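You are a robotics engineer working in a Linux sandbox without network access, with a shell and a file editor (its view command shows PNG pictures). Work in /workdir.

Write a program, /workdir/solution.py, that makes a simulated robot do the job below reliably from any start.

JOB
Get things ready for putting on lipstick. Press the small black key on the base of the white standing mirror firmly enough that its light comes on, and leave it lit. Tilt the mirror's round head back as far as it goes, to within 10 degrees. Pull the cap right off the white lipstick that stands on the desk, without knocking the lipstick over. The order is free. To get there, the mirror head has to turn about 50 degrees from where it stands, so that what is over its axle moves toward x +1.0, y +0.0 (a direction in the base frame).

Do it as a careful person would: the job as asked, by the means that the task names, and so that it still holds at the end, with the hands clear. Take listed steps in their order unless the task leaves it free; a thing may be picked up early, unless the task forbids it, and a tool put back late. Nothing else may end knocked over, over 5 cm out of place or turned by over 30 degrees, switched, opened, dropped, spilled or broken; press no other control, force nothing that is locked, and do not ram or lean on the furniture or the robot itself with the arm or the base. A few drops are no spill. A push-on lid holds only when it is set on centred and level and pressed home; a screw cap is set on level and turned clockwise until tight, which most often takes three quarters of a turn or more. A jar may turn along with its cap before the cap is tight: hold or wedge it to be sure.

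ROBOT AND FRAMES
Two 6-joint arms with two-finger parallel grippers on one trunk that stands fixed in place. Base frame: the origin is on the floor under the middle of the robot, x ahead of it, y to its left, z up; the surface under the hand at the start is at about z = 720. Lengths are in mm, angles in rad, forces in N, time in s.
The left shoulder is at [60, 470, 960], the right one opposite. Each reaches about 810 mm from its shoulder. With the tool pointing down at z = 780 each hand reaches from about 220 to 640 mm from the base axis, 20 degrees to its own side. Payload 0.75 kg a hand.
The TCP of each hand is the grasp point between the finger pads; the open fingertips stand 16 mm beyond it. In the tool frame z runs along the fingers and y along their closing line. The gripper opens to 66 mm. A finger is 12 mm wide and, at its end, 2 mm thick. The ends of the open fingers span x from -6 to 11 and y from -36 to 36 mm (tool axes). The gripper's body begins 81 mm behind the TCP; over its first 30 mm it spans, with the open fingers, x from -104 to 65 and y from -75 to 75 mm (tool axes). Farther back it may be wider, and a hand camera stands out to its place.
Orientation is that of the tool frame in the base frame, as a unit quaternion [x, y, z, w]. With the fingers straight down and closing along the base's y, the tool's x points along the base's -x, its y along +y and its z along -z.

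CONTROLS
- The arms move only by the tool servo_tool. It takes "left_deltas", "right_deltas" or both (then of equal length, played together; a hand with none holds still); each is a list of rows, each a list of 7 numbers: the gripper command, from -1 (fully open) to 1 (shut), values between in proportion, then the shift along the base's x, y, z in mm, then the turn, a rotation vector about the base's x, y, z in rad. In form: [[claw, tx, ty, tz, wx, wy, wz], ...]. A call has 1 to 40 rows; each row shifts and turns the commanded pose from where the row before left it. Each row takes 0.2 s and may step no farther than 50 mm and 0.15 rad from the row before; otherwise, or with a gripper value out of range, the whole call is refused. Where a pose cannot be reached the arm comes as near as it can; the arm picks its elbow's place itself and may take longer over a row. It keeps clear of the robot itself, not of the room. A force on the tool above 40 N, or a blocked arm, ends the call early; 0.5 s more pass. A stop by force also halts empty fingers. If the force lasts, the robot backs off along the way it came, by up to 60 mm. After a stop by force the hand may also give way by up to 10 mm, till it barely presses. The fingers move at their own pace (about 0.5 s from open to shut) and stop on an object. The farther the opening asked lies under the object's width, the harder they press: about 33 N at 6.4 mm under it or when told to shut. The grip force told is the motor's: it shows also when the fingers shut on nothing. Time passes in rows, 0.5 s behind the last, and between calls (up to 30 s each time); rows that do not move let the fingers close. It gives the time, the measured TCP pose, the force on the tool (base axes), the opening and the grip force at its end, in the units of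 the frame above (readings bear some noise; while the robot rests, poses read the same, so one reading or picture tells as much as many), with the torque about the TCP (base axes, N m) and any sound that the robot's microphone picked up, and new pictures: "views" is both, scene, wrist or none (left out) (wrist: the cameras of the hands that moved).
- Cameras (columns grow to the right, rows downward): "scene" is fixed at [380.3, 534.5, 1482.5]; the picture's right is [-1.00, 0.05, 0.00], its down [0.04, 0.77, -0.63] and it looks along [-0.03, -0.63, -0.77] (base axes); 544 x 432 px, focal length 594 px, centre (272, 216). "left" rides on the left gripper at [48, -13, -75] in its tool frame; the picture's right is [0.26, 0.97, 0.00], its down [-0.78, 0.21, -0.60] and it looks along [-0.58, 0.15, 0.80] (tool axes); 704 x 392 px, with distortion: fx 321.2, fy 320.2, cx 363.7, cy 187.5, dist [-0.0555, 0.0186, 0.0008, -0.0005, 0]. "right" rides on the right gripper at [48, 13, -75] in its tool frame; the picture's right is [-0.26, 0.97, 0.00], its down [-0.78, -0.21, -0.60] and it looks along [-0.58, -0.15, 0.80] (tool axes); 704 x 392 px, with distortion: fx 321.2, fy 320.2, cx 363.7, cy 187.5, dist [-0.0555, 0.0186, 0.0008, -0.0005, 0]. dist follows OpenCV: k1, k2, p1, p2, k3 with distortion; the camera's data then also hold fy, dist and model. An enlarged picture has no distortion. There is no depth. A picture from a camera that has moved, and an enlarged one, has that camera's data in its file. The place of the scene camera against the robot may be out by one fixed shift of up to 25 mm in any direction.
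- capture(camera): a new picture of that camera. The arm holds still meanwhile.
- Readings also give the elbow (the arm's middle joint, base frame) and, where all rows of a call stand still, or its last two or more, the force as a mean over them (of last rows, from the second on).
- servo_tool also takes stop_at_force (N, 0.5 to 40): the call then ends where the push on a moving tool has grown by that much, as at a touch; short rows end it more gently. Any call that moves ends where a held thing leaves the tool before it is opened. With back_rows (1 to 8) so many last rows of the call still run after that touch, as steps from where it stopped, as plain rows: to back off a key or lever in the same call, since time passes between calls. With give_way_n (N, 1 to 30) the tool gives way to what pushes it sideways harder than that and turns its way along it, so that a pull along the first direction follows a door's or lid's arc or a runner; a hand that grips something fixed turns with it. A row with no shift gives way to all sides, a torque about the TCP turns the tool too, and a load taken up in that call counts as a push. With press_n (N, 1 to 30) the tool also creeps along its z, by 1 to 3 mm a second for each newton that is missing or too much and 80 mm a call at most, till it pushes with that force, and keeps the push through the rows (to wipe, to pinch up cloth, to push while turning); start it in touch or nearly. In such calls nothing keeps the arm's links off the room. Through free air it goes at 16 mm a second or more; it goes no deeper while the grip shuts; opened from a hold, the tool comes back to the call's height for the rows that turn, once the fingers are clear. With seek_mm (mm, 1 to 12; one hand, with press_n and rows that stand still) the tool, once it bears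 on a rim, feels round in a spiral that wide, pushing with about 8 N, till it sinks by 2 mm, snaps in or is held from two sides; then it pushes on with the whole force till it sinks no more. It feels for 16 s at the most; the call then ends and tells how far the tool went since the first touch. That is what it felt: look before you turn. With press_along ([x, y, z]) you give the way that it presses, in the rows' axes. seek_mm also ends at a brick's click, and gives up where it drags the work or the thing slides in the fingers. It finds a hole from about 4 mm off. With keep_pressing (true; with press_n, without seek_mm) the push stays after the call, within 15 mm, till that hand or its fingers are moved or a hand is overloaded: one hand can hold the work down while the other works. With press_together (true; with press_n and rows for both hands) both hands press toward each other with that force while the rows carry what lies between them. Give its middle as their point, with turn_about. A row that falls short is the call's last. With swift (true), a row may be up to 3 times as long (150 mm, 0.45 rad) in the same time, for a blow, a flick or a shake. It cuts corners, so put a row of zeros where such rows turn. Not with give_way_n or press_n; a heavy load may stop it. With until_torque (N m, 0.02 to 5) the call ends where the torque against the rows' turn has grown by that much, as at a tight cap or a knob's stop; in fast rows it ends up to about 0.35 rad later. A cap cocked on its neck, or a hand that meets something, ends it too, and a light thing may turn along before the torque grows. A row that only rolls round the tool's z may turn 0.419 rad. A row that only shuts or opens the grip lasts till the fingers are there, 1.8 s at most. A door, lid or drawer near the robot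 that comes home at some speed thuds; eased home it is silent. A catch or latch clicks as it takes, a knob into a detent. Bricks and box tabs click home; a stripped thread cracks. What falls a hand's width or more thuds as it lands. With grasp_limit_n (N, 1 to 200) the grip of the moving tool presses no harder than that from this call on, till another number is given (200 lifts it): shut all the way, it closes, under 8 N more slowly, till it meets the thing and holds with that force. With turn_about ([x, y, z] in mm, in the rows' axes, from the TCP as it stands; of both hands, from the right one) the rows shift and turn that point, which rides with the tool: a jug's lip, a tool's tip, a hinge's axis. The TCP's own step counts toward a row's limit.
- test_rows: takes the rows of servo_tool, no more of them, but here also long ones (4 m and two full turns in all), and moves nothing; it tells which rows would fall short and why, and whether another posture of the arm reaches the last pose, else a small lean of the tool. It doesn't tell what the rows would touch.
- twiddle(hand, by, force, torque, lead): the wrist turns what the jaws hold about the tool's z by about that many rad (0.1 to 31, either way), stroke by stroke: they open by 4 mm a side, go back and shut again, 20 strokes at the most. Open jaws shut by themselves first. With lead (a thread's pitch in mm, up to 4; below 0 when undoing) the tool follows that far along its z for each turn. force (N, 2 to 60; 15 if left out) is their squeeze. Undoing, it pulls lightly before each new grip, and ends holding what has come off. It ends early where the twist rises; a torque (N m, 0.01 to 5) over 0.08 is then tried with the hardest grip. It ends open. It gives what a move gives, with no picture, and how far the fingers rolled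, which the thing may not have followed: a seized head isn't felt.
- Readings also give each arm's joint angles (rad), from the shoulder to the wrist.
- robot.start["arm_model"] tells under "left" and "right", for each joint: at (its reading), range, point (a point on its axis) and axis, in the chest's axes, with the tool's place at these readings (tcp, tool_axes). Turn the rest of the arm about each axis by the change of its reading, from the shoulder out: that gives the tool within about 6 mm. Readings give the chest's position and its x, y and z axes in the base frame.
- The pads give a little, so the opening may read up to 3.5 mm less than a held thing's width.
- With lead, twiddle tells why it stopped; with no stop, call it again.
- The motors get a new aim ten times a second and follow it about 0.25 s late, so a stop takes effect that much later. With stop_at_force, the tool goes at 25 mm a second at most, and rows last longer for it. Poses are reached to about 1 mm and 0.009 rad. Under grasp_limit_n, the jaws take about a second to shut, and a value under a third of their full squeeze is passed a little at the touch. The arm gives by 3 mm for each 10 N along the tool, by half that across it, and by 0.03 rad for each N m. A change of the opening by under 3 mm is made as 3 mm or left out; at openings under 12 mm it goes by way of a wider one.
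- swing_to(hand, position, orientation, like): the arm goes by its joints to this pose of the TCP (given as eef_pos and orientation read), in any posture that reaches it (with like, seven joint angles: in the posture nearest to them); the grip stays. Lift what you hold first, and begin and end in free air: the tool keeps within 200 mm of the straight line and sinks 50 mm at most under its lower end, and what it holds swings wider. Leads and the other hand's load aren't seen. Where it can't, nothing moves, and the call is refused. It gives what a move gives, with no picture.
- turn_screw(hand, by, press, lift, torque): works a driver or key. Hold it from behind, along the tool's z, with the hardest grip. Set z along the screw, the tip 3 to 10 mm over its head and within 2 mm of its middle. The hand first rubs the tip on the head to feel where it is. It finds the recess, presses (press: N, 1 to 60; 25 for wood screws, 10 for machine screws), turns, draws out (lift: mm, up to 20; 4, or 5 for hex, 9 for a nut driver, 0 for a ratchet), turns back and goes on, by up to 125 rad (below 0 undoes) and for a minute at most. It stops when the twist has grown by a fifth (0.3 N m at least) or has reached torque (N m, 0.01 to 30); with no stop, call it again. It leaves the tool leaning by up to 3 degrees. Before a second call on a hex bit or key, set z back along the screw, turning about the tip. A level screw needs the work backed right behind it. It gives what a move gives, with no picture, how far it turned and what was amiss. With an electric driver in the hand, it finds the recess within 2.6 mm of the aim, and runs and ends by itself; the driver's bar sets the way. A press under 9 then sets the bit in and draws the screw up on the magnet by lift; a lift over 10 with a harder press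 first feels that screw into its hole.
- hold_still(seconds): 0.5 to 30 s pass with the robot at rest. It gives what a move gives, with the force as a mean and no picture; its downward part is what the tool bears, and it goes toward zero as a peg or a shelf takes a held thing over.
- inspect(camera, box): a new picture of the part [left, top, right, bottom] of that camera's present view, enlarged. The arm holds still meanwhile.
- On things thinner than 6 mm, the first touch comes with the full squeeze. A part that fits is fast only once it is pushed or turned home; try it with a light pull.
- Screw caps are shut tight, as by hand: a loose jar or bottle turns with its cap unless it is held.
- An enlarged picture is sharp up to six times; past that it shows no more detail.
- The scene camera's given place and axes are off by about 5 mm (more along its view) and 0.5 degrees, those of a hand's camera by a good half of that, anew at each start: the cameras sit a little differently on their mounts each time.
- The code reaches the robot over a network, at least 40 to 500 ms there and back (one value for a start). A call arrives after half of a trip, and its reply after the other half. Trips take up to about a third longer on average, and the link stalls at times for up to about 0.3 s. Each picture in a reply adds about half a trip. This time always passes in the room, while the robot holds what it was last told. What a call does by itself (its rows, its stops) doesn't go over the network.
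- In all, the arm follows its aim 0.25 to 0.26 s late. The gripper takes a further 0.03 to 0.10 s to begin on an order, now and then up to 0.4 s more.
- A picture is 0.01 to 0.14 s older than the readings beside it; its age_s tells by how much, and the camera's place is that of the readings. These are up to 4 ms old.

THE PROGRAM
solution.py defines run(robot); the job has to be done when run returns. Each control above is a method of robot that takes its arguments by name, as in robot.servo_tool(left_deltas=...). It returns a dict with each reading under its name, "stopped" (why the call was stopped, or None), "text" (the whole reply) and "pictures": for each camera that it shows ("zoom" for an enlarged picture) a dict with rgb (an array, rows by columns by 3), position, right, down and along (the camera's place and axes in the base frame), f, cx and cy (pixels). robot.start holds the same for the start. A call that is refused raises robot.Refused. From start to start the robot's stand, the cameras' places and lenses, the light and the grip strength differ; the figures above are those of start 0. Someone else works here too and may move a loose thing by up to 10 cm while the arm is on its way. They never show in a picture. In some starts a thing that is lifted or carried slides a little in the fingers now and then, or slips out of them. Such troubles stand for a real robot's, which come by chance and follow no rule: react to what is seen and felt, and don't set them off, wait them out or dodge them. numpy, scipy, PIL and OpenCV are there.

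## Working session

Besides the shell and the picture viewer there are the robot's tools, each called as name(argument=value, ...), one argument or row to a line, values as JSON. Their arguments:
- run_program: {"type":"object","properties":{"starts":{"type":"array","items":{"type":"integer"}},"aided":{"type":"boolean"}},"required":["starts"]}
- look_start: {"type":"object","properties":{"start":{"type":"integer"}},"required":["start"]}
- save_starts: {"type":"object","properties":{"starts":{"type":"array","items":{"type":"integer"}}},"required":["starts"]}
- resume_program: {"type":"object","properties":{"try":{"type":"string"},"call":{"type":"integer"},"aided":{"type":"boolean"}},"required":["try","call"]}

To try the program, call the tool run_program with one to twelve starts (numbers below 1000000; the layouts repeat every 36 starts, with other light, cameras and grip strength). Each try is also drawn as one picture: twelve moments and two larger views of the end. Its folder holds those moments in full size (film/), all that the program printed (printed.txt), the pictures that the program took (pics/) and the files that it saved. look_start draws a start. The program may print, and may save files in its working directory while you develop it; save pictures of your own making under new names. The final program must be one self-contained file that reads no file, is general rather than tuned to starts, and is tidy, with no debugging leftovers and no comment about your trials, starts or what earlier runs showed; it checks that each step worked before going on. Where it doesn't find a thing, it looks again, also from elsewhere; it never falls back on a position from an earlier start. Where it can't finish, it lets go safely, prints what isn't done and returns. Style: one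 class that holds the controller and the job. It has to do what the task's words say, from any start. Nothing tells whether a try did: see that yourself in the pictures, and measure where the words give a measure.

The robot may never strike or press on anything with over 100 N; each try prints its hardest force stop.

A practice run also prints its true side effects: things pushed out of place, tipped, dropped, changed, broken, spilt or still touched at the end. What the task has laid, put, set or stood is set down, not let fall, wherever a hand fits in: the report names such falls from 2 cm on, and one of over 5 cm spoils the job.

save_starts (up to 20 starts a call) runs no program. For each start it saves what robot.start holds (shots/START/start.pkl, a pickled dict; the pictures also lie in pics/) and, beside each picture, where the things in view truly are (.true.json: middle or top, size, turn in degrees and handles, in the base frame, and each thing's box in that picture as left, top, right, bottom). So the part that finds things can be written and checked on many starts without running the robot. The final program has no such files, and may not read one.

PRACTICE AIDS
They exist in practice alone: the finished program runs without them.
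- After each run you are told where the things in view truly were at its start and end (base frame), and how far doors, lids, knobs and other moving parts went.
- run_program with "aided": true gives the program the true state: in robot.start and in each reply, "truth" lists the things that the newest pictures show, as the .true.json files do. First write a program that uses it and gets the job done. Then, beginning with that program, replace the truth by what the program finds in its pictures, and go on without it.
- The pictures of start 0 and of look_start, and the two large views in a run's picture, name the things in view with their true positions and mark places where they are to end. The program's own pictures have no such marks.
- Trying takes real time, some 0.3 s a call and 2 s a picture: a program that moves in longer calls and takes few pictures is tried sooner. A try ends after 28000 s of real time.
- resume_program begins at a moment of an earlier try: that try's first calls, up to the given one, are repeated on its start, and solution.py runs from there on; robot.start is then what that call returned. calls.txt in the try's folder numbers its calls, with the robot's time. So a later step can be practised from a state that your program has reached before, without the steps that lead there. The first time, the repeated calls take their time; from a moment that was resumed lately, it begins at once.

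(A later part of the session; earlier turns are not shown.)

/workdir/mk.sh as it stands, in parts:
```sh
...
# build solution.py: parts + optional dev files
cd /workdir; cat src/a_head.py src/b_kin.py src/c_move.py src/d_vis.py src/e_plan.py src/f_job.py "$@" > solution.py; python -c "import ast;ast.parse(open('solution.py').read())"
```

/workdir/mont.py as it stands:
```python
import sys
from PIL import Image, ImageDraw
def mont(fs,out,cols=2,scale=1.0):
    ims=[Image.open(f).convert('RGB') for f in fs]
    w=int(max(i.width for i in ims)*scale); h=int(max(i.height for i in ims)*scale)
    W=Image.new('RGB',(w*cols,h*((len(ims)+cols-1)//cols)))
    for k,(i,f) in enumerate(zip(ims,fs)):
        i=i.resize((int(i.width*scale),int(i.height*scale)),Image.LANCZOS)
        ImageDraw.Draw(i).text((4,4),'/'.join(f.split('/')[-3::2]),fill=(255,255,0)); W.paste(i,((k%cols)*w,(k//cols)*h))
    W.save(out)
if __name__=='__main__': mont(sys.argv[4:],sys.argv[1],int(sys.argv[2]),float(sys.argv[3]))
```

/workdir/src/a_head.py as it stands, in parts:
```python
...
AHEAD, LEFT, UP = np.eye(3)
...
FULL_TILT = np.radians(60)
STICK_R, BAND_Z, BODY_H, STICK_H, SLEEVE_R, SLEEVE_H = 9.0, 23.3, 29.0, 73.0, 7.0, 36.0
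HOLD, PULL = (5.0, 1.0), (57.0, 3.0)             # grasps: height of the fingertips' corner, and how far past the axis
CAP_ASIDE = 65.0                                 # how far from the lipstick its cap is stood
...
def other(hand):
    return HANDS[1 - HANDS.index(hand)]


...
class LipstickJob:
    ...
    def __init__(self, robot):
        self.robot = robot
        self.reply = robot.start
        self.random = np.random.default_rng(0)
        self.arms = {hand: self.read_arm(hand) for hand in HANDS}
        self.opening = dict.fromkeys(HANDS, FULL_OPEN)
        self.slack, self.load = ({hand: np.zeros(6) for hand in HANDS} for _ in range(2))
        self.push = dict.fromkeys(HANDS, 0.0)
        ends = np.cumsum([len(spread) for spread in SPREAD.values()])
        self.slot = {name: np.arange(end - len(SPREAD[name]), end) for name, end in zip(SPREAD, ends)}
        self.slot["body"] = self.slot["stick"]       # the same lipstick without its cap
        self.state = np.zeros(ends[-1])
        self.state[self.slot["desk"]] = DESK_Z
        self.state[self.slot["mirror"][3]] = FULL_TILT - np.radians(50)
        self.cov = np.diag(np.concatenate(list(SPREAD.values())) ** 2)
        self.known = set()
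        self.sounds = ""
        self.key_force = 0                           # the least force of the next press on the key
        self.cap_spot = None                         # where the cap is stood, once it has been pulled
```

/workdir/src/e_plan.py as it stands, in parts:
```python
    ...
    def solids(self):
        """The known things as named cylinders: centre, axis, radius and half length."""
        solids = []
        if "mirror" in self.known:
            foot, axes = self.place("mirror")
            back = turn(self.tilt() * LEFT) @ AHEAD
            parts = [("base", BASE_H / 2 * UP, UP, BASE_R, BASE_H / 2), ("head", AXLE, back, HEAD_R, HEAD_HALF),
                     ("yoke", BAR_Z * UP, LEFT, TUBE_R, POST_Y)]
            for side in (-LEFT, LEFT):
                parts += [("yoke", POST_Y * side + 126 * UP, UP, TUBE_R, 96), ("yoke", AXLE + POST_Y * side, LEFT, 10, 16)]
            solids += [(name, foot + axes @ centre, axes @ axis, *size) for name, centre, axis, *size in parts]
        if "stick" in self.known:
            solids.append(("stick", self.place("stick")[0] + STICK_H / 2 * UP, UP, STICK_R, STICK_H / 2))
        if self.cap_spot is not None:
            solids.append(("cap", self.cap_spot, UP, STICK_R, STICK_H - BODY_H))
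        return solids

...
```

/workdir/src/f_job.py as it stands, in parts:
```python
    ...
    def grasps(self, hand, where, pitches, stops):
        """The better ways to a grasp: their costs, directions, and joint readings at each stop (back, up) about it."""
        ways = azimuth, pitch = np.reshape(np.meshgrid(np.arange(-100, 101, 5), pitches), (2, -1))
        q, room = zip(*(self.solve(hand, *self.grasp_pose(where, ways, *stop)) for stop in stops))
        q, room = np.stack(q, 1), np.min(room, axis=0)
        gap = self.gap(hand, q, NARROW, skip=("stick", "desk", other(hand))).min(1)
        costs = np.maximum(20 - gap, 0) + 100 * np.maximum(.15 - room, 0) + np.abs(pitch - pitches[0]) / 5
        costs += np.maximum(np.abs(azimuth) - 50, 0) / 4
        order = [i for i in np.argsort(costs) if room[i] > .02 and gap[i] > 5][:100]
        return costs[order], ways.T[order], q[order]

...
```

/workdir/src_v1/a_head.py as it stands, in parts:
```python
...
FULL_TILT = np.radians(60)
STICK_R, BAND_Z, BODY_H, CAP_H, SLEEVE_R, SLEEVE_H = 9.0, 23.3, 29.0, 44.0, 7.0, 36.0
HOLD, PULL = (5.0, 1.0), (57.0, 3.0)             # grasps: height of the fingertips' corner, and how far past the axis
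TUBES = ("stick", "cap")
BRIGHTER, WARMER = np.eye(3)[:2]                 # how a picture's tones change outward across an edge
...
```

```bash
cd /workdir && python - <<'E'
def sub(f,a,b):
    s=open(f).read(); assert s.count(a)==1,(f,a,s.count(a)); open(f,'w').write(s.replace(a,b))
sub('src/f_job.py','''        self.cap_spot = None
''','')
sub('src/f_job.py','skip=("stick", "desk", other(hand))','skip=("stick", "cap", "desk", other(hand))')
sub('src/e_plan.py','''self.cap_spot, UP, STICK_R, STICK_H - BODY_H))''','''self.cap_spot + CAP_H / 2 * UP, UP, STICK_R, CAP_H / 2))''')
sub('src/a_head.py','''STICK_R, BAND_Z, BODY_H, STICK_H, SLEEVE_R, SLEEVE_H = 9.0, 23.3, 29.0, 73.0, 7.0, 36.0
''','''STICK_R, BAND_Z, BODY_H, CAP_H, SLEEVE_R, SLEEVE_H = 9.0, 23.3, 29.0, 44.0, 7.0, 36.0
STICK_H = BODY_H + CAP_H
''')
E
cat > dev/sum.sh <<'E'
#!/bin/bash
# short summary of runs with prefix $1
for d in /workdir/runs/$1*; do echo "== ${d##*/}: glow$(grep glow $d/log.txt | sed 's/.*glow//' | tr -d '\n') min $(grep -oE '(stic|mirr|body) 0\.[1-9][0-9]' $d/log.txt | sort -k2 | head -3 | tr '\n' ' ') $(grep -oE 'body 0\...' $d/log.txt| tr '\n' ' ') pull $(grep -B0 -A1 'heard: pop' $d/log.txt | grep -oE 'push l [0-9]+' | tr '\n' ' ') key $(grep -oE 'push l -[0-9]+' $d/log.txt | cut -c8- | tr '\n' ' ') views $(ls $d/v*.pkl | wc -l)"; grep -E 'MOVED|REPLY stop|thud' $d/log.txt | grep -v 'lipstick cap' | cut -c1-150; cut -c1-200 $d/printed.txt; done
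E
./mk.sh dev/wrap.py dev/x3.py
```

```text
(no output)
```

run_program(
  starts=[5,3,1001,2002,3003,4004,50005,600006],
  aided=true,
)

```text
start 5: the program ran to its end; ended at 230 s after 148 calls; force stops 0; side effects: none; picture: runs/015_start5/film.png
truly, at the start (base frame, mm): mirror light key middle [388.0, 180.0, 738.0], slid to -0.0 (shut 0.0, open 2.0); mirror head middle [431.0, 180.0, 930.0], turned to 10.0 degrees (shut -10.0, open 60.0); white-cased pink lipstick middle [420.0, -60.0, 735.0], turned 0.0 degrees; white-cased pink lipstick cap middle [420.0, -60.0, 771.0], turned 0.0 degrees; foundation pump middle [625.0, 28.0, 826.0], slid to -0.0 (shut 0.0, open 5.0); lipstick stand middle [525.0, 20.0, 739.0], turned 0.0 degrees; lighted mirror middle [430.0, 180.0, 831.0], turned -90.0 degrees; white basket middle [550.0, -160.0, 748.0], turned 3.0 degrees; foundation bottle middle [625.0, 30.0, 767.0], turned 0.0 degrees
truly, at the end (base frame, mm): mirror light key middle [386.0, 181.0, 738.0], slid to -0.0 (shut 0.0, open 2.0); mirror head middle [429.0, 180.0, 929.0], turned to 59.5 degrees (shut -10.0, open 60.0); white-cased pink lipstick middle [422.0, -60.0, 735.0], turned 2.0 degrees; lighted mirror middle [428.0, 180.0, 831.0], turned -91.0 degrees; lid middle [500.0, 430.0, 847.0], turned 80.0 degrees; white-cased pink lipstick sleeve middle [422.0, -60.0, 767.0], turned to 2.3 degrees (shut 0.0, open 540.0); white-cased pink lipstick bullet middle [422.0, -60.0, 764.0], slid to 0.1 (shut -1.0, open 23.0); white-cased pink lipstick cap middle [370.0, -24.0, 742.0], turned 4.0 degrees; micellar water bottle middle [500.0, 430.0, 786.0], turned 80.0 degrees; foundation brush middle [600.0, 411.0, 804.0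], turned -9.0 degrees; white basket middle [550.0, -160.0, 748.0], turned 3.0 degrees
truly, parts that move: mirror light key slides from 0 (shut) to 2 (open) mm: -0 at the start, -0 to 1.1 on the way, -0 at the end; mirror head turns from -10 (shut) to 60 (open) degrees: 10 at the start, 10 to 59.5 on the way, 59.5 at the end; foundation pump slides from 0 (shut) to 5 (open) mm: -0 at the start, -0 to -0 on the way, -0 at the end; white-cased pink lipstick sleeve turns from 0 (shut) to 540 (open) degrees: 2.3 at the start, 2.3 to 2.3 on the way, 2.3 at the end; white-cased pink lipstick bullet slides from -1 (shut) to 23 (open) mm: 0.1 at the start, 0.1 to 0.1 on the way, 0.1 at the end; face drawer slides from 0 (shut) to 320 (open) mm: 0 at the start, 0 to 0 on the way, 0 at the end; eye drawer slides from 0 (shut) to 320 (open) mm: 0 at the start, 0 to 0 on the way, 0 at the end

start 3: the program ran to its end; ended at 210 s after 128 calls; force stops 0; side effects: none; picture: runs/015_start3/film.png
truly, at the start (base frame, mm): mirror light key middle [388.0, 130.0, 738.0], slid to -0.0 (shut 0.0, open 2.0); mirror head middle [431.0, 130.0, 930.0], turned to 10.0 degrees (shut -10.0, open 60.0); white-cased pink lipstick middle [420.0, -110.0, 735.0], turned 0.0 degrees; white-cased pink lipstick cap middle [420.0, -110.0, 771.0], turned 0.0 degrees; lipstick stand middle [525.0, -30.0, 739.0], turned 0.0 degrees; foundation pump middle [625.0, -22.0, 826.0], slid to -0.0 (shut 0.0, open 5.0); lighted mirror middle [430.0, 130.0, 831.0], turned -90.0 degrees; white basket middle [550.0, -210.0, 748.0], turned 3.0 degrees; foundation bottle middle [625.0, -20.0, 767.0], turned 0.0 degrees; lid middle [500.0, 380.0, 847.0], turned 80.0 degrees
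truly, at the end (base frame, mm): mirror light key middle [386.0, 131.0, 738.0], slid to -0.0 (shut 0.0, open 2.0); mirror head middle [429.0, 131.0, 929.0], turned to 60.0 degrees (shut -10.0, open 60.0); white-cased pink lipstick middle [421.0, -110.0, 735.0], turned 2.0 degrees; lighted mirror middle [428.0, 131.0, 831.0], turned -91.0 degrees; white-cased pink lipstick sleeve middle [421.0, -110.0, 767.0], turned to 1.4 degrees (shut 0.0, open 540.0); white-cased pink lipstick bullet middle [421.0, -110.0, 764.0], slid to 0.1 (shut -1.0, open 23.0); white-cased pink lipstick cap middle [369.0, -74.0, 742.0], turned 3.0 degrees; micellar water bottle middle [500.0, 380.0, 786.0], turned 80.0 degrees; foundation brush middle [600.0, 361.0, 804.0], turned -9.0 degrees; white basket middle [550.0, -210.0, 748.0], turned 3.0 degrees
truly, parts that move: mirror light key slides from 0 (shut) to 2 (open) mm: -0 at the start, -0 to 1 on the way, -0 at the end; mirror head turns from -10 (shut) to 60 (open) degrees: 10 at the start, 10 to 60 on the way, 60 at the end; foundation pump slides from 0 (shut) to 5 (open) mm: -0 at the start, -0 to -0 on the way, -0 at the end; white-cased pink lipstick sleeve turns from 0 (shut) to 540 (open) degrees: 1.4 at the start, 1.4 to 1.4 on the way, 1.4 at the end; white-cased pink lipstick bullet slides from -1 (shut) to 23 (open) mm: 0.1 at the start, 0.1 to 0.1 on the way, 0.1 at the end; eye drawer slides from 0 (shut) to 320 (open) mm: 0 at the start, 0 to 0 on the way, 0 at the end

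start 1001: the program ran to its end; ended at 199 s after 132 calls; force stops 0; side effects: none; picture: runs/015_start1001/film.png
truly, at the start (base frame, mm): mirror light key middle [388.0, 130.0, 738.0], slid to -0.0 (shut 0.0, open 2.0); mirror head middle [431.0, 130.0, 930.0], turned to 10.0 degrees (shut -10.0, open 60.0); white-cased pink lipstick middle [420.0, -110.0, 735.0], turned 0.0 degrees; white-cased pink lipstick cap middle [420.0, -110.0, 771.0], turned 0.0 degrees; lid middle [500.0, 380.0, 847.0], turned 80.0 degrees; lighted mirror middle [430.0, 130.0, 831.0], turned -90.0 degrees; micellar water bottle middle [500.0, 380.0, 786.0], turned 80.0 degrees; foundation brush middle [600.0, 361.0, 804.0], turned -9.0 degrees; lipstick stand middle [525.0, -30.0, 739.0], turned 0.0 degrees; foundation pump middle [625.0, -22.0, 826.0], slid to -0.0 (shut 0.0, open 5.0); blending brush middle [582.0, 409.0, 804.0], turned -130.0 degrees; white basket middle [550.0, -210.0, 748.0], turned 3.0 degrees; powder brush middle [560.0, 270.0, 736.0], turned 4.0 degrees; foundation bottle middle [625.0, -20.0, 767.0], turned 0.0 degrees; eyeshadow brush middle [633.0, 400.0, 804.0], turned 110.0 degrees; tumbler middle [605.0, 390.0, 766.0], turned 0.0 degrees
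truly, at the end (base frame, mm): mirror light key middle [386.0, 132.0, 738.0], slid to -0.0 (shut 0.0, open 2.0); mirror head middle [428.0, 132.0, 929.0], turned to 56.1 degrees (shut -10.0, open 60.0); white-cased pink lipstick middle [424.0, -109.0, 735.0], turned 3.0 degrees; lid middle [500.0, 380.0, 847.0], turned 80.0 degrees; lighted mirror middle [428.0, 132.0, 831.0], turned -89.0 degrees; white-cased pink lipstick sleeve middle [424.0, -109.0, 767.0], turned to 0.1 degrees (shut 0.0, open 540.0); white-cased pink lipstick bullet middle [424.0, -109.0, 764.0], slid to 0.0 (shut -1.0, open 23.0); white-cased pink lipstick cap middle [369.0, -76.0, 742.0], turned 3.0 degrees; micellar water bottle middle [500.0, 380.0, 786.0], turned 80.0 degrees; foundation brush middle [600.0, 361.0, 804.0], turned -9.0 degrees; white basket middle [550.0, -210.0, 748.0], turned 3.0 degrees; blending brush middle [582.0, 409.0, 804.0], turned -130.0 degrees
truly, parts that move: mirror light key slides from 0 (shut) to 2 (open) mm: -0 at the start, -0 to 1 on the way, -0 at the end; mirror head turns from -10 (shut) to 60 (open) degrees: 10 at the start, 10 to 56.1 on the way, 56.1 at the end; foundation pump slides from 0 (shut) to 5 (open) mm: -0 at the start, -0 to -0 on the way, -0 at the end; white-cased pink lipstick sleeve turns from 0 (shut) to 540 (open) degrees: 0.1 at the start, 0.1 to 0.1 on the way, 0.1 at the end; white-cased pink lipstick bullet slides from -1 (shut) to 23 (open) mm: 0 at the start, 0 to 0 on the way, 0 at the end; green eyeshadow palette lid turns from 0 (shut) to 125 (open) degrees: -0 at the start, -0 to -0 on the way, -0 at the end

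start 2002: the program ran to its end; ended at 202 s after 144 calls; force stops 0; side effects: none; picture: runs/015_start2002/film.png
truly, at the start (base frame, mm): mirror light key middle [388.0, 80.0, 738.0], slid to -0.0 (shut 0.0, open 2.0); mirror head middle [431.0, 80.0, 930.0], turned to 10.0 degrees (shut -10.0, open 60.0); white-cased pink lipstick middle [420.0, -160.0, 735.0], turned 0.0 degrees; white-cased pink lipstick cap middle [420.0, -160.0, 771.0], turned 0.0 degrees; lighted mirror middle [430.0, 80.0, 831.0], turned -90.0 degrees; lid middle [500.0, 330.0, 847.0], turned 80.0 degrees; lipstick stand middle [525.0, -80.0, 739.0], turned 0.0 degrees; foundation pump middle [625.0, -72.0, 826.0], slid to -0.0 (shut 0.0, open 5.0)
truly, at the end (base frame, mm): mirror light key middle [383.0, 82.0, 738.0], slid to -0.0 (shut 0.0, open 2.0); mirror head middle [426.0, 81.0, 929.0], turned to 55.9 degrees (shut -10.0, open 60.0); white-cased pink lipstick middle [421.0, -160.0, 735.0], turned 1.0 degrees; lid middle [500.0, 330.0, 847.0], turned 80.0 degrees; white-cased pink lipstick sleeve middle [421.0, -160.0, 767.0], turned to 3.3 degrees (shut 0.0, open 540.0); white-cased pink lipstick bullet middle [421.0, -160.0, 764.0], slid to 0.1 (shut -1.0, open 23.0); white-cased pink lipstick cap middle [369.0, -122.0, 742.0], turned 2.0 degrees; lighted mirror middle [425.0, 81.0, 831.0], turned -91.0 degrees; micellar water bottle middle [500.0, 330.0, 786.0], turned 80.0 degrees; foundation brush middle [600.0, 311.0, 804.0], turned -9.0 degrees; white basket middle [550.0, -260.0, 748.0], turned 3.0 degrees; lipstick stand middle [525.0, -80.0, 739.0], turned 0.0 degrees
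truly, parts that move: mirror light key slides from 0 (shut) to 2 (open) mm: -0 at the start, -0 to 1 on the way, -0 at the end; mirror head turns from -10 (shut) to 60 (open) degrees: 10 at the start, 10 to 55.9 on the way, 55.9 at the end; foundation pump slides from 0 (shut) to 5 (open) mm: -0 at the start, -0 to -0 on the way, -0 at the end; white-cased pink lipstick sleeve turns from 0 (shut) to 540 (open) degrees: 3.3 at the start, 3.3 to 3.3 on the way, 3.3 at the end; white-cased pink lipstick bullet slides from -1 (shut) to 23 (open) mm: 0.1 at the start, 0.1 to 0.1 on the way, 0.1 at the end; face drawer slides from 0 (shut) to 320 (open) mm: 0 at the start, 0 to 0 on the way, 0 at the end

start 3003: the program ran to its end; ended at 296 s after 191 calls; force stops 0; side effects: none; picture: runs/015_start3003/film.png
truly, at the start (base frame, mm): mirror light key middle [388.0, 130.0, 738.0], slid to -0.0 (shut 0.0, open 2.0); mirror head middle [431.0, 130.0, 930.0], turned to 10.0 degrees (shut -10.0, open 60.0); white-cased pink lipstick middle [420.0, -110.0, 735.0], turned 0.0 degrees; lid middle [500.0, 380.0, 847.0], turned 80.0 degrees; lighted mirror middle [430.0, 130.0, 831.0], turned -90.0 degrees; micellar water bottle middle [500.0, 380.0, 786.0], turned 80.0 degrees; foundation brush middle [600.0, 361.0, 804.0], turned -9.0 degrees; white-cased pink lipstick cap middle [420.0, -110.0, 771.0], turned 0.0 degrees; blending brush middle [582.0, 409.0, 804.0], turned -130.0 degrees; powder brush middle [560.0, 270.0, 736.0], turned 4.0 degrees; eyeshadow brush middle [633.0, 400.0, 804.0], turned 110.0 degrees; tumbler middle [605.0, 390.0, 766.0], turned 0.0 degrees; dip dish middle [510.0, 490.0, 735.0], turned 0.0 degrees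; lipstick stand middle [525.0, -30.0, 739.0], turned 0.0 degrees; foundation pump middle [625.0, -22.0, 826.0], slid to -0.0 (shut 0.0, open 5.0)
truly, at the end (base frame, mm): mirror light key middle [387.0, 130.0, 738.0], slid to -0.0 (shut 0.0, open 2.0); mirror head middle [430.0, 130.0, 929.0], turned to 59.6 degrees (shut -10.0, open 60.0); white-cased pink lipstick middle [422.0, -102.0, 735.0], turned 15.0 degrees; lid middle [500.0, 380.0, 847.0], turned 80.0 degrees; lighted mirror middle [429.0, 130.0, 831.0], turned -90.0 degrees; white-cased pink lipstick sleeve middle [422.0, -102.0, 767.0], turned to 0.1 degrees (shut 0.0, open 540.0); white-cased pink lipstick bullet middle [422.0, -102.0, 764.0], slid to 0.0 (shut -1.0, open 23.0); white-cased pink lipstick cap middle [363.0, -76.0, 742.0], turned 15.0 degrees; micellar water bottle middle [500.0, 380.0, 786.0], turned 80.0 degrees; foundation brush middle [600.0, 361.0, 804.0], turned -9.0 degrees; blending brush middle [582.0, 409.0, 804.0], turned -130.0 degrees; white basket middle [565.0, -197.0, 748.0], turned 4.0 degrees
truly, parts that move: mirror light key slides from 0 (shut) to 2 (open) mm: -0 at the start, -0 to 1.1 on the way, -0 at the end; mirror head turns from -10 (shut) to 60 (open) degrees: 10 at the start, 10 to 59.6 on the way, 59.6 at the end; foundation pump slides from 0 (shut) to 5 (open) mm: -0 at the start, -0 to -0 on the way, -0 at the end; white-cased pink lipstick sleeve turns from 0 (shut) to 540 (open) degrees: 0.1 at the start, 0.1 to 0.1 on the way, 0.1 at the end; white-cased pink lipstick bullet slides from -1 (shut) to 23 (open) mm: 0 at the start, 0 to 0 on the way, 0 at the end; green eyeshadow palette lid turns from 0 (shut) to 125 (open) degrees: -0 at the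 start, -0 to -0 on the way, -0 at the end
Trouble: the left hand stopped in row 1 (right hand): the held thing left the tool; the commanded pose is now the measured one

start 4004: the program ran to its end; ended at 194 s after 140 calls; force stops 0; side effects: none; picture: runs/015_start4004/film.png
truly, at the start (base frame, mm): mirror light key middle [438.0, 180.0, 738.0], slid to -0.0 (shut 0.0, open 2.0); mirror head middle [481.0, 180.0, 930.0], turned to 10.0 degrees (shut -10.0, open 60.0); white-cased pink lipstick middle [470.0, -60.0, 735.0], turned 0.0 degrees; white-cased pink lipstick cap middle [470.0, -60.0, 771.0], turned 0.0 degrees; lid middle [550.0, 430.0, 847.0], turned 80.0 degrees; lighted mirror middle [480.0, 180.0, 831.0], turned -90.0 degrees; micellar water bottle middle [550.0, 430.0, 786.0], turned 80.0 degrees
truly, at the end (base frame, mm): mirror light key middle [438.0, 181.0, 738.0], slid to -0.0 (shut 0.0, open 2.0); mirror head middle [481.0, 181.0, 929.0], turned to 57.7 degrees (shut -10.0, open 60.0); white-cased pink lipstick middle [471.0, -58.0, 735.0], turned 2.0 degrees; lighted mirror middle [480.0, 181.0, 831.0], turned -91.0 degrees; white-cased pink lipstick sleeve middle [471.0, -58.0, 767.0], turned to 2.8 degrees (shut 0.0, open 540.0); white-cased pink lipstick bullet middle [471.0, -58.0, 764.0], slid to 0.1 (shut -1.0, open 23.0); white-cased pink lipstick cap middle [417.0, -23.0, 742.0], turned 13.0 degrees; micellar water bottle middle [550.0, 430.0, 786.0], turned 80.0 degrees
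truly, parts that move: mirror light key slides from 0 (shut) to 2 (open) mm: -0 at the start, -0 to 1.2 on the way, -0 at the end; mirror head turns from -10 (shut) to 60 (open) degrees: 10 at the start, 10 to 57.7 on the way, 57.7 at the end; foundation pump slides from 0 (shut) to 5 (open) mm: -0 at the start, -0 to -0 on the way, -0 at the end; white-cased pink lipstick sleeve turns from 0 (shut) to 540 (open) degrees: 2.8 at the start, 2.8 to 2.8 on the way, 2.8 at the end; white-cased pink lipstick bullet slides from -1 (shut) to 23 (open) mm: 0.1 at the start, 0.1 to 0.1 on the way, 0.1 at the end; face drawer slides from 0 (shut) to 320 (open) mm: 0 at the start, 0 to 0 on the way, 0 at the end; eye drawer slides from 0 (shut) to 320 (open) mm: 0 at the start, 0 to 0 on the way, 0 at the end; desk fan vanes turns from 0 (shut) to 180 (open) degrees: 0 at the start, 0 to 0 on the way, 0 at the end

start 50005: the program ran to its end; ended at 232 s after 147 calls; force stops 0; side effects: none; picture: runs/015_start50005/film.png
truly, at the start (base frame, mm): mirror light key middle [388.0, 180.0, 738.0], slid to -0.0 (shut 0.0, open 2.0); mirror head middle [431.0, 180.0, 930.0], turned to 10.0 degrees (shut -10.0, open 60.0); white-cased pink lipstick middle [420.0, -60.0, 735.0], turned 0.0 degrees; white-cased pink lipstick cap middle [420.0, -60.0, 771.0], turned 0.0 degrees; lid middle [500.0, 430.0, 847.0], turned 80.0 degrees; lighted mirror middle [430.0, 180.0, 831.0], turned -90.0 degrees; foundation brush middle [600.0, 411.0, 804.0], turned -9.0 degrees; micellar water bottle middle [500.0, 430.0, 786.0], turned 80.0 degrees; foundation pump middle [625.0, 28.0, 826.0], slid to -0.0 (shut 0.0, open 5.0); blending brush middle [582.0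, 459.0, 804.0], turned -130.0 degrees; lipstick stand middle [525.0, 20.0, 739.0], turned 0.0 degrees; white basket middle [550.0, -160.0, 748.0], turned 3.0 degrees; powder brush middle [560.0, 320.0, 736.0], turned 4.0 degrees; eyeshadow brush middle [633.0, 450.0, 804.0], turned 110.0 degrees; foundation bottle middle [625.0, 30.0, 767.0], turned 0.0 degrees; tumbler middle [605.0, 440.0, 766.0], turned 0.0 degrees
truly, at the end (base frame, mm): mirror light key middle [387.0, 181.0, 738.0], slid to -0.0 (shut 0.0, open 2.0); mirror head middle [429.0, 180.0, 929.0], turned to 59.6 degrees (shut -10.0, open 60.0); white-cased pink lipstick middle [420.0, -60.0, 735.0], turned 3.0 degrees; lighted mirror middle [429.0, 180.0, 831.0], turned -91.0 degrees; lid middle [500.0, 430.0, 847.0], turned 80.0 degrees; white-cased pink lipstick sleeve middle [420.0, -60.0, 767.0], turned to 2.0 degrees (shut 0.0, open 540.0); white-cased pink lipstick bullet middle [420.0, -60.0, 764.0], slid to 0.1 (shut -1.0, open 23.0); white-cased pink lipstick cap middle [368.0, -21.0, 742.0], turned 3.0 degrees; micellar water bottle middle [500.0, 430.0, 786.0], turned 80.0 degrees; white basket middle [550.0, -160.0, 748.0], turned 3.0 degrees; foundation brush middle [600.0, 411.0, 804.0], turned -9.0 degrees
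truly, parts that move: mirror light key slides from 0 (shut) to 2 (open) mm: -0 at the start, -0 to 1.1 on the way, -0 at the end; mirror head turns from -10 (shut) to 60 (open) degrees: 10 at the start, 10 to 59.6 on the way, 59.6 at the end; foundation pump slides from 0 (shut) to 5 (open) mm: -0 at the start, -0 to -0 on the way, -0 at the end; white-cased pink lipstick sleeve turns from 0 (shut) to 540 (open) degrees: 2 at the start, 2 to 2 on the way, 2 at the end; white-cased pink lipstick bullet slides from -1 (shut) to 23 (open) mm: 0.1 at the start, 0.1 to 0.1 on the way, 0.1 at the end; face drawer slides from 0 (shut) to 320 (open) mm: 0 at the start, 0 to 0 on the way, 0 at the end; eye drawer slides from 0 (shut) to 320 (open) mm: 0 at the start, 0 to 0 on the way, 0 at the end
Trouble: the mirror wasn't where it had been

start 600006: the program ran to its end; ended at 194 s after 137 calls; force stops 0; side effects: none; picture: runs/015_start600006/film.png
truly, at the start (base frame, mm): mirror light key middle [388.0, 130.0, 738.0], slid to -0.0 (shut 0.0, open 2.0); mirror head middle [431.0, 130.0, 930.0], turned to 10.0 degrees (shut -10.0, open 60.0); white-cased pink lipstick middle [420.0, -110.0, 735.0], turned 0.0 degrees; lid middle [500.0, 380.0, 847.0], turned 80.0 degrees; foundation brush middle [600.0, 361.0, 804.0], turned -9.0 degrees; micellar water bottle middle [500.0, 380.0, 786.0], turned 80.0 degrees; blending brush middle [582.0, 409.0, 804.0], turned -130.0 degrees; eyeshadow brush middle [633.0, 400.0, 804.0], turned 110.0 degrees; lighted mirror middle [430.0, 130.0, 831.0], turned -90.0 degrees; powder brush middle [560.0, 270.0, 736.0], turned 4.0 degrees; tumbler middle [605.0, 390.0, 766.0], turned 0.0 degrees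; white-cased pink lipstick cap middle [420.0, -110.0, 771.0], turned 0.0 degrees; dip dish middle [510.0, 490.0, 735.0], turned 0.0 degrees; lid middle [615.0, 510.0, 768.0], turned 70.0 degrees; body butter jar middle [615.0, 510.0, 745.0], turned 70.0 degrees; makeup sponge middle [490.0, 575.0, 731.0]
truly, at the end (base frame, mm): mirror light key middle [385.0, 133.0, 738.0], slid to -0.0 (shut 0.0, open 2.0); mirror head middle [428.0, 132.0, 929.0], turned to 57.5 degrees (shut -10.0, open 60.0); white-cased pink lipstick middle [421.0, -107.0, 735.0], turned 0.0 degrees; white-cased pink lipstick sleeve middle [421.0, -107.0, 767.0], turned to 0.4 degrees (shut 0.0, open 540.0); lighted mirror middle [427.0, 132.0, 831.0], turned -92.0 degrees; white-cased pink lipstick bullet middle [421.0, -108.0, 764.0], slid to 0.0 (shut -1.0, open 23.0); white-cased pink lipstick cap middle [368.0, -70.0, 742.0], turned 2.0 degrees; micellar water bottle middle [500.0, 380.0, 786.0], turned 80.0 degrees; white basket middle [550.0, -210.0, 748.0], turned 3.0 degrees; foundation brush middle [600.0, 361.0, 804.0], turned -9.0 degrees
truly, parts that move: mirror light key slides from 0 (shut) to 2 (open) mm: -0 at the start, -0 to 1 on the way, -0 at the end; mirror head turns from -10 (shut) to 60 (open) degrees: 10 at the start, 10 to 57.5 on the way, 57.5 at the end; foundation pump slides from 0 (shut) to 5 (open) mm: -0 at the start, -0 to -0 on the way, -0 at the end; white-cased pink lipstick sleeve turns from 0 (shut) to 540 (open) degrees: 0.4 at the start, 0.4 to 0.4 on the way, 0.4 at the end; white-cased pink lipstick bullet slides from -1 (shut) to 23 (open) mm: 0 at the start, 0 to 0 on the way, 0 at the end; face drawer slides from 0 (shut) to 320 (open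) mm: 0 at the start, 0 to 0 on the way, 0 at the end
```

```bash
cd /workdir && dev/sum.sh 015
```

```text
== 015_start1001: glow 133 199 254 196 min mirr 0.73 mirr 0.75 mirr 0.80  body 0.88  pull push l 4  key -2  views 30
151.3 MOVED white-cased pink lipstick [ 420. -110.  735.] -> [ 424. -109.  735.] 3.0 0
== 015_start2002: glow 129 201 246 198 min mirr 0.68 mirr 0.75 mirr 0.76  body 0.97  pull push l 6  key -2 -5  views 30
196.3 MOVED mirror light key [388.  80. 738.] -> [383.  82. 738.] None None
196.3 MOVED mirror head [431.  80. 930.] -> [426.  81. 929.] None None
196.3 MOVED lighted mirror [430.  80. 831.] -> [425.  81. 831.] -91.0 0
== 015_start3: glow 127 194 251 186 min mirr 0.29 mirr 0.73 stic 0.75  body 0.91  pull push l 4  key -2  views 30
== 015_start3003: glow 177 252 254 254 min stic 0.76 stic 0.76 stic 0.78  body 0.93  pull push l 2  key -2  views 41
112.5 REPLY stopped in row 1 (right hand): the held thing left the tool; the commanded pose is now the measured one [] [ 427.6 -102.3  776.1]
139.6 MOVED white-cased pink lipstick [ 420. -110.  735.] -> [ 420. -103.  735.] 14.0 0
179.2 MOVED white basket [ 550. -210.  748.] -> [ 560. -197.  767.] 4.0 25
190.2 MOVED white basket [ 560. -197.  767.] -> [ 565. -197.  748.] 4.0 0
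Trouble: the left hand stopped in row 1 (right hand): the held thing left the tool; the commanded pose is now the measured one
== 015_start4004: glow 136 205 254 200 min mirr 0.78 mirr 0.78 mirr 0.80   pull push l 6  key -2 -2 -2 -2  views 30
== 015_start5: glow 151 237 255 226 min mirr 0.76 mirr 0.77 stic 0.78  body 0.93  pull push l 8  key -2  views 30
== 015_start50005: glow 172 253 255 253 min mirr 0.57 mirr 0.72 mirr 0.79  body 0.88  pull  key -2  views 35
Trouble: the mirror wasn't where it had been
== 015_start600006: glow 136 198 255 200 min mirr 0.44 mirr 0.76 mirr 0.78  body 0.97  pull push l 4  key -2  views 30
188.2 MOVED mirror light key [388. 130. 738.] -> [385. 133. 738.] None None
```

```bash
cd /workdir && awk '$1>72 && $1<235' runs/015_start3003/log.txt | cut -c1-150; echo; grep -E "push l -|uncapped|body|click" runs/015_start4004/log.txt | cut -c1-150; echo;  grep -B2 -A1 CLEAR runs/015_start50005/log.txt | cut -c1-150; grep -E "push l|grip|REPLY" runs/015_start50005/log.txt | cut -c1-120
```

```text
 74.1 v17 l stic 0.87 mirr 0.00 | M [428.7 136.9   0.6   9.9] L [ 421.9 -103.1    0.1] d 719.1
 74.1 plan_grasps [ 75  35 -35  42]
 84.5 v18 r stic 0.86 | M [428.7 137.    0.6   9.9] L [ 421.9 -103.     0.1] d 718.9
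 87.9 settle r 2.9 -> 2.9 in 0 tip [ 414.3 -126.8  733.3] push 0.0 F [-8.0, -4.3, 8.4] [-0.45, 0.06, -0.04]
 87.9 v19 r stic 0.80 | M [428.6 136.9   0.6   9.9] L [ 421.9 -102.9    0.1] d 718.9
 93.2 settle r 3.6 -> 2.0 in 3 tip [ 420.8 -100.7  724.5] push 0.0 F [-4.7, -0.5, -7.9] [-0.16, 0.02, -0.14]
 93.2 v20 r stic 0.89 | M [428.6 136.9   0.6   9.9] L [ 421.9 -102.9    0.1] d 718.9
 94.5 settle r 2.4 -> 1.6 in 1 tip [ 420.4 -101.9  724.2] push 0.0 F [5.6, 4.0, -4.1] [0.0, -0.02, 0.07]
 97.6 grip r 16.0 33.6 [ 420.2 -102.8  723.3]
 99.1 settle r 1.1 -> 1.1 in 0 tip [ 419.8 -103.7  723.1] push -6 F [1.3, 1.3, 6.3] [0.56, -0.02, 0.01]
103.7 v21 l stic 0.90 | M [428.6 137.    0.6   9.9] L [ 422.9 -103.1    0.4] d 718.9
107.1 settle l 2.2 -> 2.2 in 0 tip [404.7 -90.2 786.3] push 0.0 F [-8.0, 15.2, 6.4] [0.27, -0.06, 0.34]
107.1 v22 l stic 0.88 | M [428.6 137.    0.6   9.9] L [ 423.3 -103.3    0.4] d 718.9
109.5 settle l 1.4 -> 1.4 in 0 tip [ 423.8 -105.   776.9] push 0.0 F [-8.8, 19.9, 5.7] [-0.26, -0.03, -0.34]
109.5 v23 l stic 0.92 | M [428.7 136.9   0.6   9.9] L [ 423.4 -103.3    0.4] d 718.9
109.5 settle l 0.9 -> 0.9 in 0 tip [ 424.2 -104.3  776.7] push 0.0 F [-8.8, 19.9, 5.7] [-0.26, -0.03, -0.34]
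112.5 REPLY stopped in row 1 (right hand): the held thing left the tool; the commanded pose is now the measured one [] [ 427.6 -102.3  776.1]
112.5 CLEAR
136.1 uncapped False
139.6 MOVED white-cased pink lipstick [ 420. -110.  735.] -> [ 420. -103.  735.] 14.0 0
139.6 MOVED white-cased pink lipstick cap [ 420. -110.  771.] -> [ 420. -103.  771.] 14.0 0
139.6 v24 r stic 0.99 mirr 0.00 | M [428.8 136.7   0.5   9.9] L [ 422.9 -101.8    1. ] d 719.3
143.4 v25 r stic 0.82 mirr 0.90 | M [428.9 136.3   0.6   9.9] L [421.4 -99.7   1.7] d 719.8
146.7 v26 r stic 0.76 mirr 0.00 | M [429.  136.2   0.5   9.9] L [421.4 -99.2   1.6] d 720.1
154.8 v27 l stic 1.00 mirr 0.00 | M [429.  136.1   0.5   9.9] L [421.  -92.    1.6] d 720.2
157.7 v28 l stic 0.86 mirr 0.00 | M [429.  136.1   0.5   9.9] L [421.3 -91.8   1.6] d 720.1
157.7 plan_grasps [ 90  35 -25  48]
167.4 v29 r stic 0.78 | M [429.1 135.9   0.4   9.9] L [423.3 -94.2   1.5] d 720.2
172.9 settle r 8.0 -> 3.0 in 2 tip [ 422.  -118.6  736. ] push 0.0 F [10.7, 6.0, -12.4] [-0.35, -0.15, -0.32]
172.9 v30 r stic 0.76 | M [429.1 135.8   0.4   9.9] L [423.3 -94.3   1.6] d 720.2
179.2 settle r 6.9 -> 2.4 in 4 tip [423.7 -93.6 724.4] push 0.0 F [11.3, 4.5, -9.9] [0.2, 0.07, 0.33]
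179.2 MOVED white basket [ 550. -210.  748.] -> [ 560. -197.  767.] 4.0 25
179.2 v31 r stic 0.82 | M [429.1 135.8   0.4   9.9] L [423.3 -94.3   1.6] d 720.2
181.7 settle r 2.6 -> 1.5 in 2 tip [424.2 -92.7 727.5] push 0.0 F [12.7, 5.5, -12.0] [0.19, 0.08, 0.26]
184.7 grip r 16.8 33.1 [423.7 -92.6 727.3]
186.2 settle r 2.0 -> 2.0 in 0 tip [421.7 -92.9 726.6] push -6 F [5.5, 1.7, 5.9] [0.6, 0.24, 0.02]
190.2 MOVED white basket [ 560. -197.  767.] -> [ 565. -197.  748.] 4.0 0
190.2 v32 l stic 0.93 | M [429.1 135.8   0.4   9.9] L [423.4 -93.4   1.8] d 720.2
194.5 settle l 4.2 -> 3.0 in 1 tip [405.2 -85.3 791.2] push 0.0 F [-8.0, 21.3, 5.1] [-0.36, 0.09, -0.19]
194.5 v33 l stic 0.89 | M [429.1 135.8   0.4   9.9] L [422.9 -93.4   1.9] d 720.2
199.6 settle l 3.1 -> 1.1 in 3 tip [425.  -94.3 778.2] push 0.0 F [6.0, -11.2, -9.9] [-0.32, -0.08, -0.29]
199.6 v34 l stic 0.97 | M [429.1 135.8   0.4   9.9] L [423.2 -93.5   1.9] d 720.2
205.6 settle l 1.9 -> 3.0 in 6 tip [422.8 -93.6 777. ] push 0.0 F [4.1, -10.7, -0.5] [-0.22, 0.07, -0.04]
208.4 grip l 17.4 33.0 [421.7 -92.6 775.9]
209.5 REPLY None ['heard: pop'] [421.9 -92.1 777.6]
209.5 push l 2 [421.9 -92.1 777.6] [2.4, -11.1, -3.8]
210.8 settle l 2.1 -> 2.1 in 0 tip [421.4 -92.  789.7] push 0.0 F [11.9, -27.0, -10.4] [-0.26, -0.15, -0.26]
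213.1 settle l 4.9 -> 2.1 in 1 tip [422.7 -93.4 805.3] push 0.0 F [10.7, -27.6, -8.2] [0.36, 0.24, 0.28]
215.4 settle l 4.2 -> 2.7 in 1 tip [421.5 -92.3 822. ] push 0.0 F [-0.1, 2.5, -2.3] [-0.27, -0.1, -0.24]
222.1 settle l 8.6 -> 3.8 in 2 tip [362.2 -63.  755.9] push 0.0 F [-6.0, 17.3, 7.1] [0.06, 0.07, 0.15]
223.6 settle l 1.0 -> 1.0 in 0 tip [362.4 -65.2 746.8] push -2 F [-5.9, 12.2, 8.6] [0.36, -0.22, 0.24]

 29.7 REPLY None ['heard: click, click'] [440.  178.6 738.3]
 29.7 push l -2 [440.  178.6 738.3] [-8.8, 9.2, 16.6]
 30.5 push l -2 [440.1 177.8 738.1] [-9.6, 7.3, 18.1]
 31.3 push l -2 [440.5 177.8 738.2] [3.5, -2.4, 14.0]
 32.1 push l -2 [440.7 178.  738.5] [6.2, -1.6, 15.2]
 47.8 uncapped False
143.9 v24 r body 1.00 | M [481.3 178.4  -0.4  10. ] L [469.9 -59.1   0.6] d 718.2
143.9 uncapped True

182.5 settle l 3.8 -> 1.9 in 2 tip [443.7 278.8 975.4] push 0.0 F [-1.3, 1.4, -8.9] [-0.25, 0.1, -0.19]
182.5 v29 l mirr 0.57 | M [436.5 193.8   0.9   9.9] L [431.6 -44.6   0.3] d 719.2
182.5 CLEAR
190.4 v30 l mirr 0.91 | M [436.6 193.7   0.9   9.9] L [431.6 -44.7   0.3] d 719.1
--
226.1 v34 l mirr 0.72 | M [435.1 193.6   0.8  59.6] L [431.4 -44.8   0.3] d 718.9
229.3 v35 l mirr 0.82 | M [435.  194.1   0.7  59.7] L [431.5 -44.9   0.3] d 718.9
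229.3 CLEAR
 27.6 grip l 0.0 25.2 [365.7 193.  762.7]
 35.1 REPLY None ['heard: click, click'] [393.9 193.  736.8]
 35.1 push l -2 [393.9 193.  736.8] [-9.5, 9.3, 13.7]
 99.6 grip r 16.9 33.1 [431.  -43.3 722.7]
119.3 REPLY None ['heard: pop'] [433.  -44.9 776.7]
119.3 grip l 17.5 32.9 [433.  -44.9 776.7]
120.2 push l 2 [432.6 -45.7 778.5] [0.5, 0.0, -4.7]
121.2 push l 4 [433.7 -46.5 778.6] [6.5, -15.6, -9.2]
122.1 push l 6 [433.3 -45.5 780.2] [8.4, -16.1, -13.5]
124.1 push l 8 [433.9 -45.7 785.5] [2.8, -8.2, -9.9]
207.7 grip l 17.9 33.0 [440.7 257.3 962.8]
```

```bash
cd /workdir && d=runs/015_start3003; python mont.py v/a.png 2 1 $d/o20.jpg $d/o23.jpg $d/o29.jpg $d/o31.jpg $d/o27.jpg runs/015_start50005/o29.jpg; ls $d/film; grep -hE "grip r" runs/01[345]*/log.txt | awk '{print $4}' | sort -n | tr '\n' ' '
```

```text
00_0s.png
01_17s.png
02_35s.png
03_63s.png
04_84s.png
05_104s.png
06_123s.png
07_151s.png
08_182s.png
09_226s.png
10_266s.png
11_296s.png
16.0 16.7 16.8 16.9 16.9 16.9 17.0 17.0 17.0 17.0 17.1 17.1 17.1 17.1 17.1 17.1 17.2 17.2 17.2 17.2 17.2 17.2 17.2 17.2 17.3 17.3 
```

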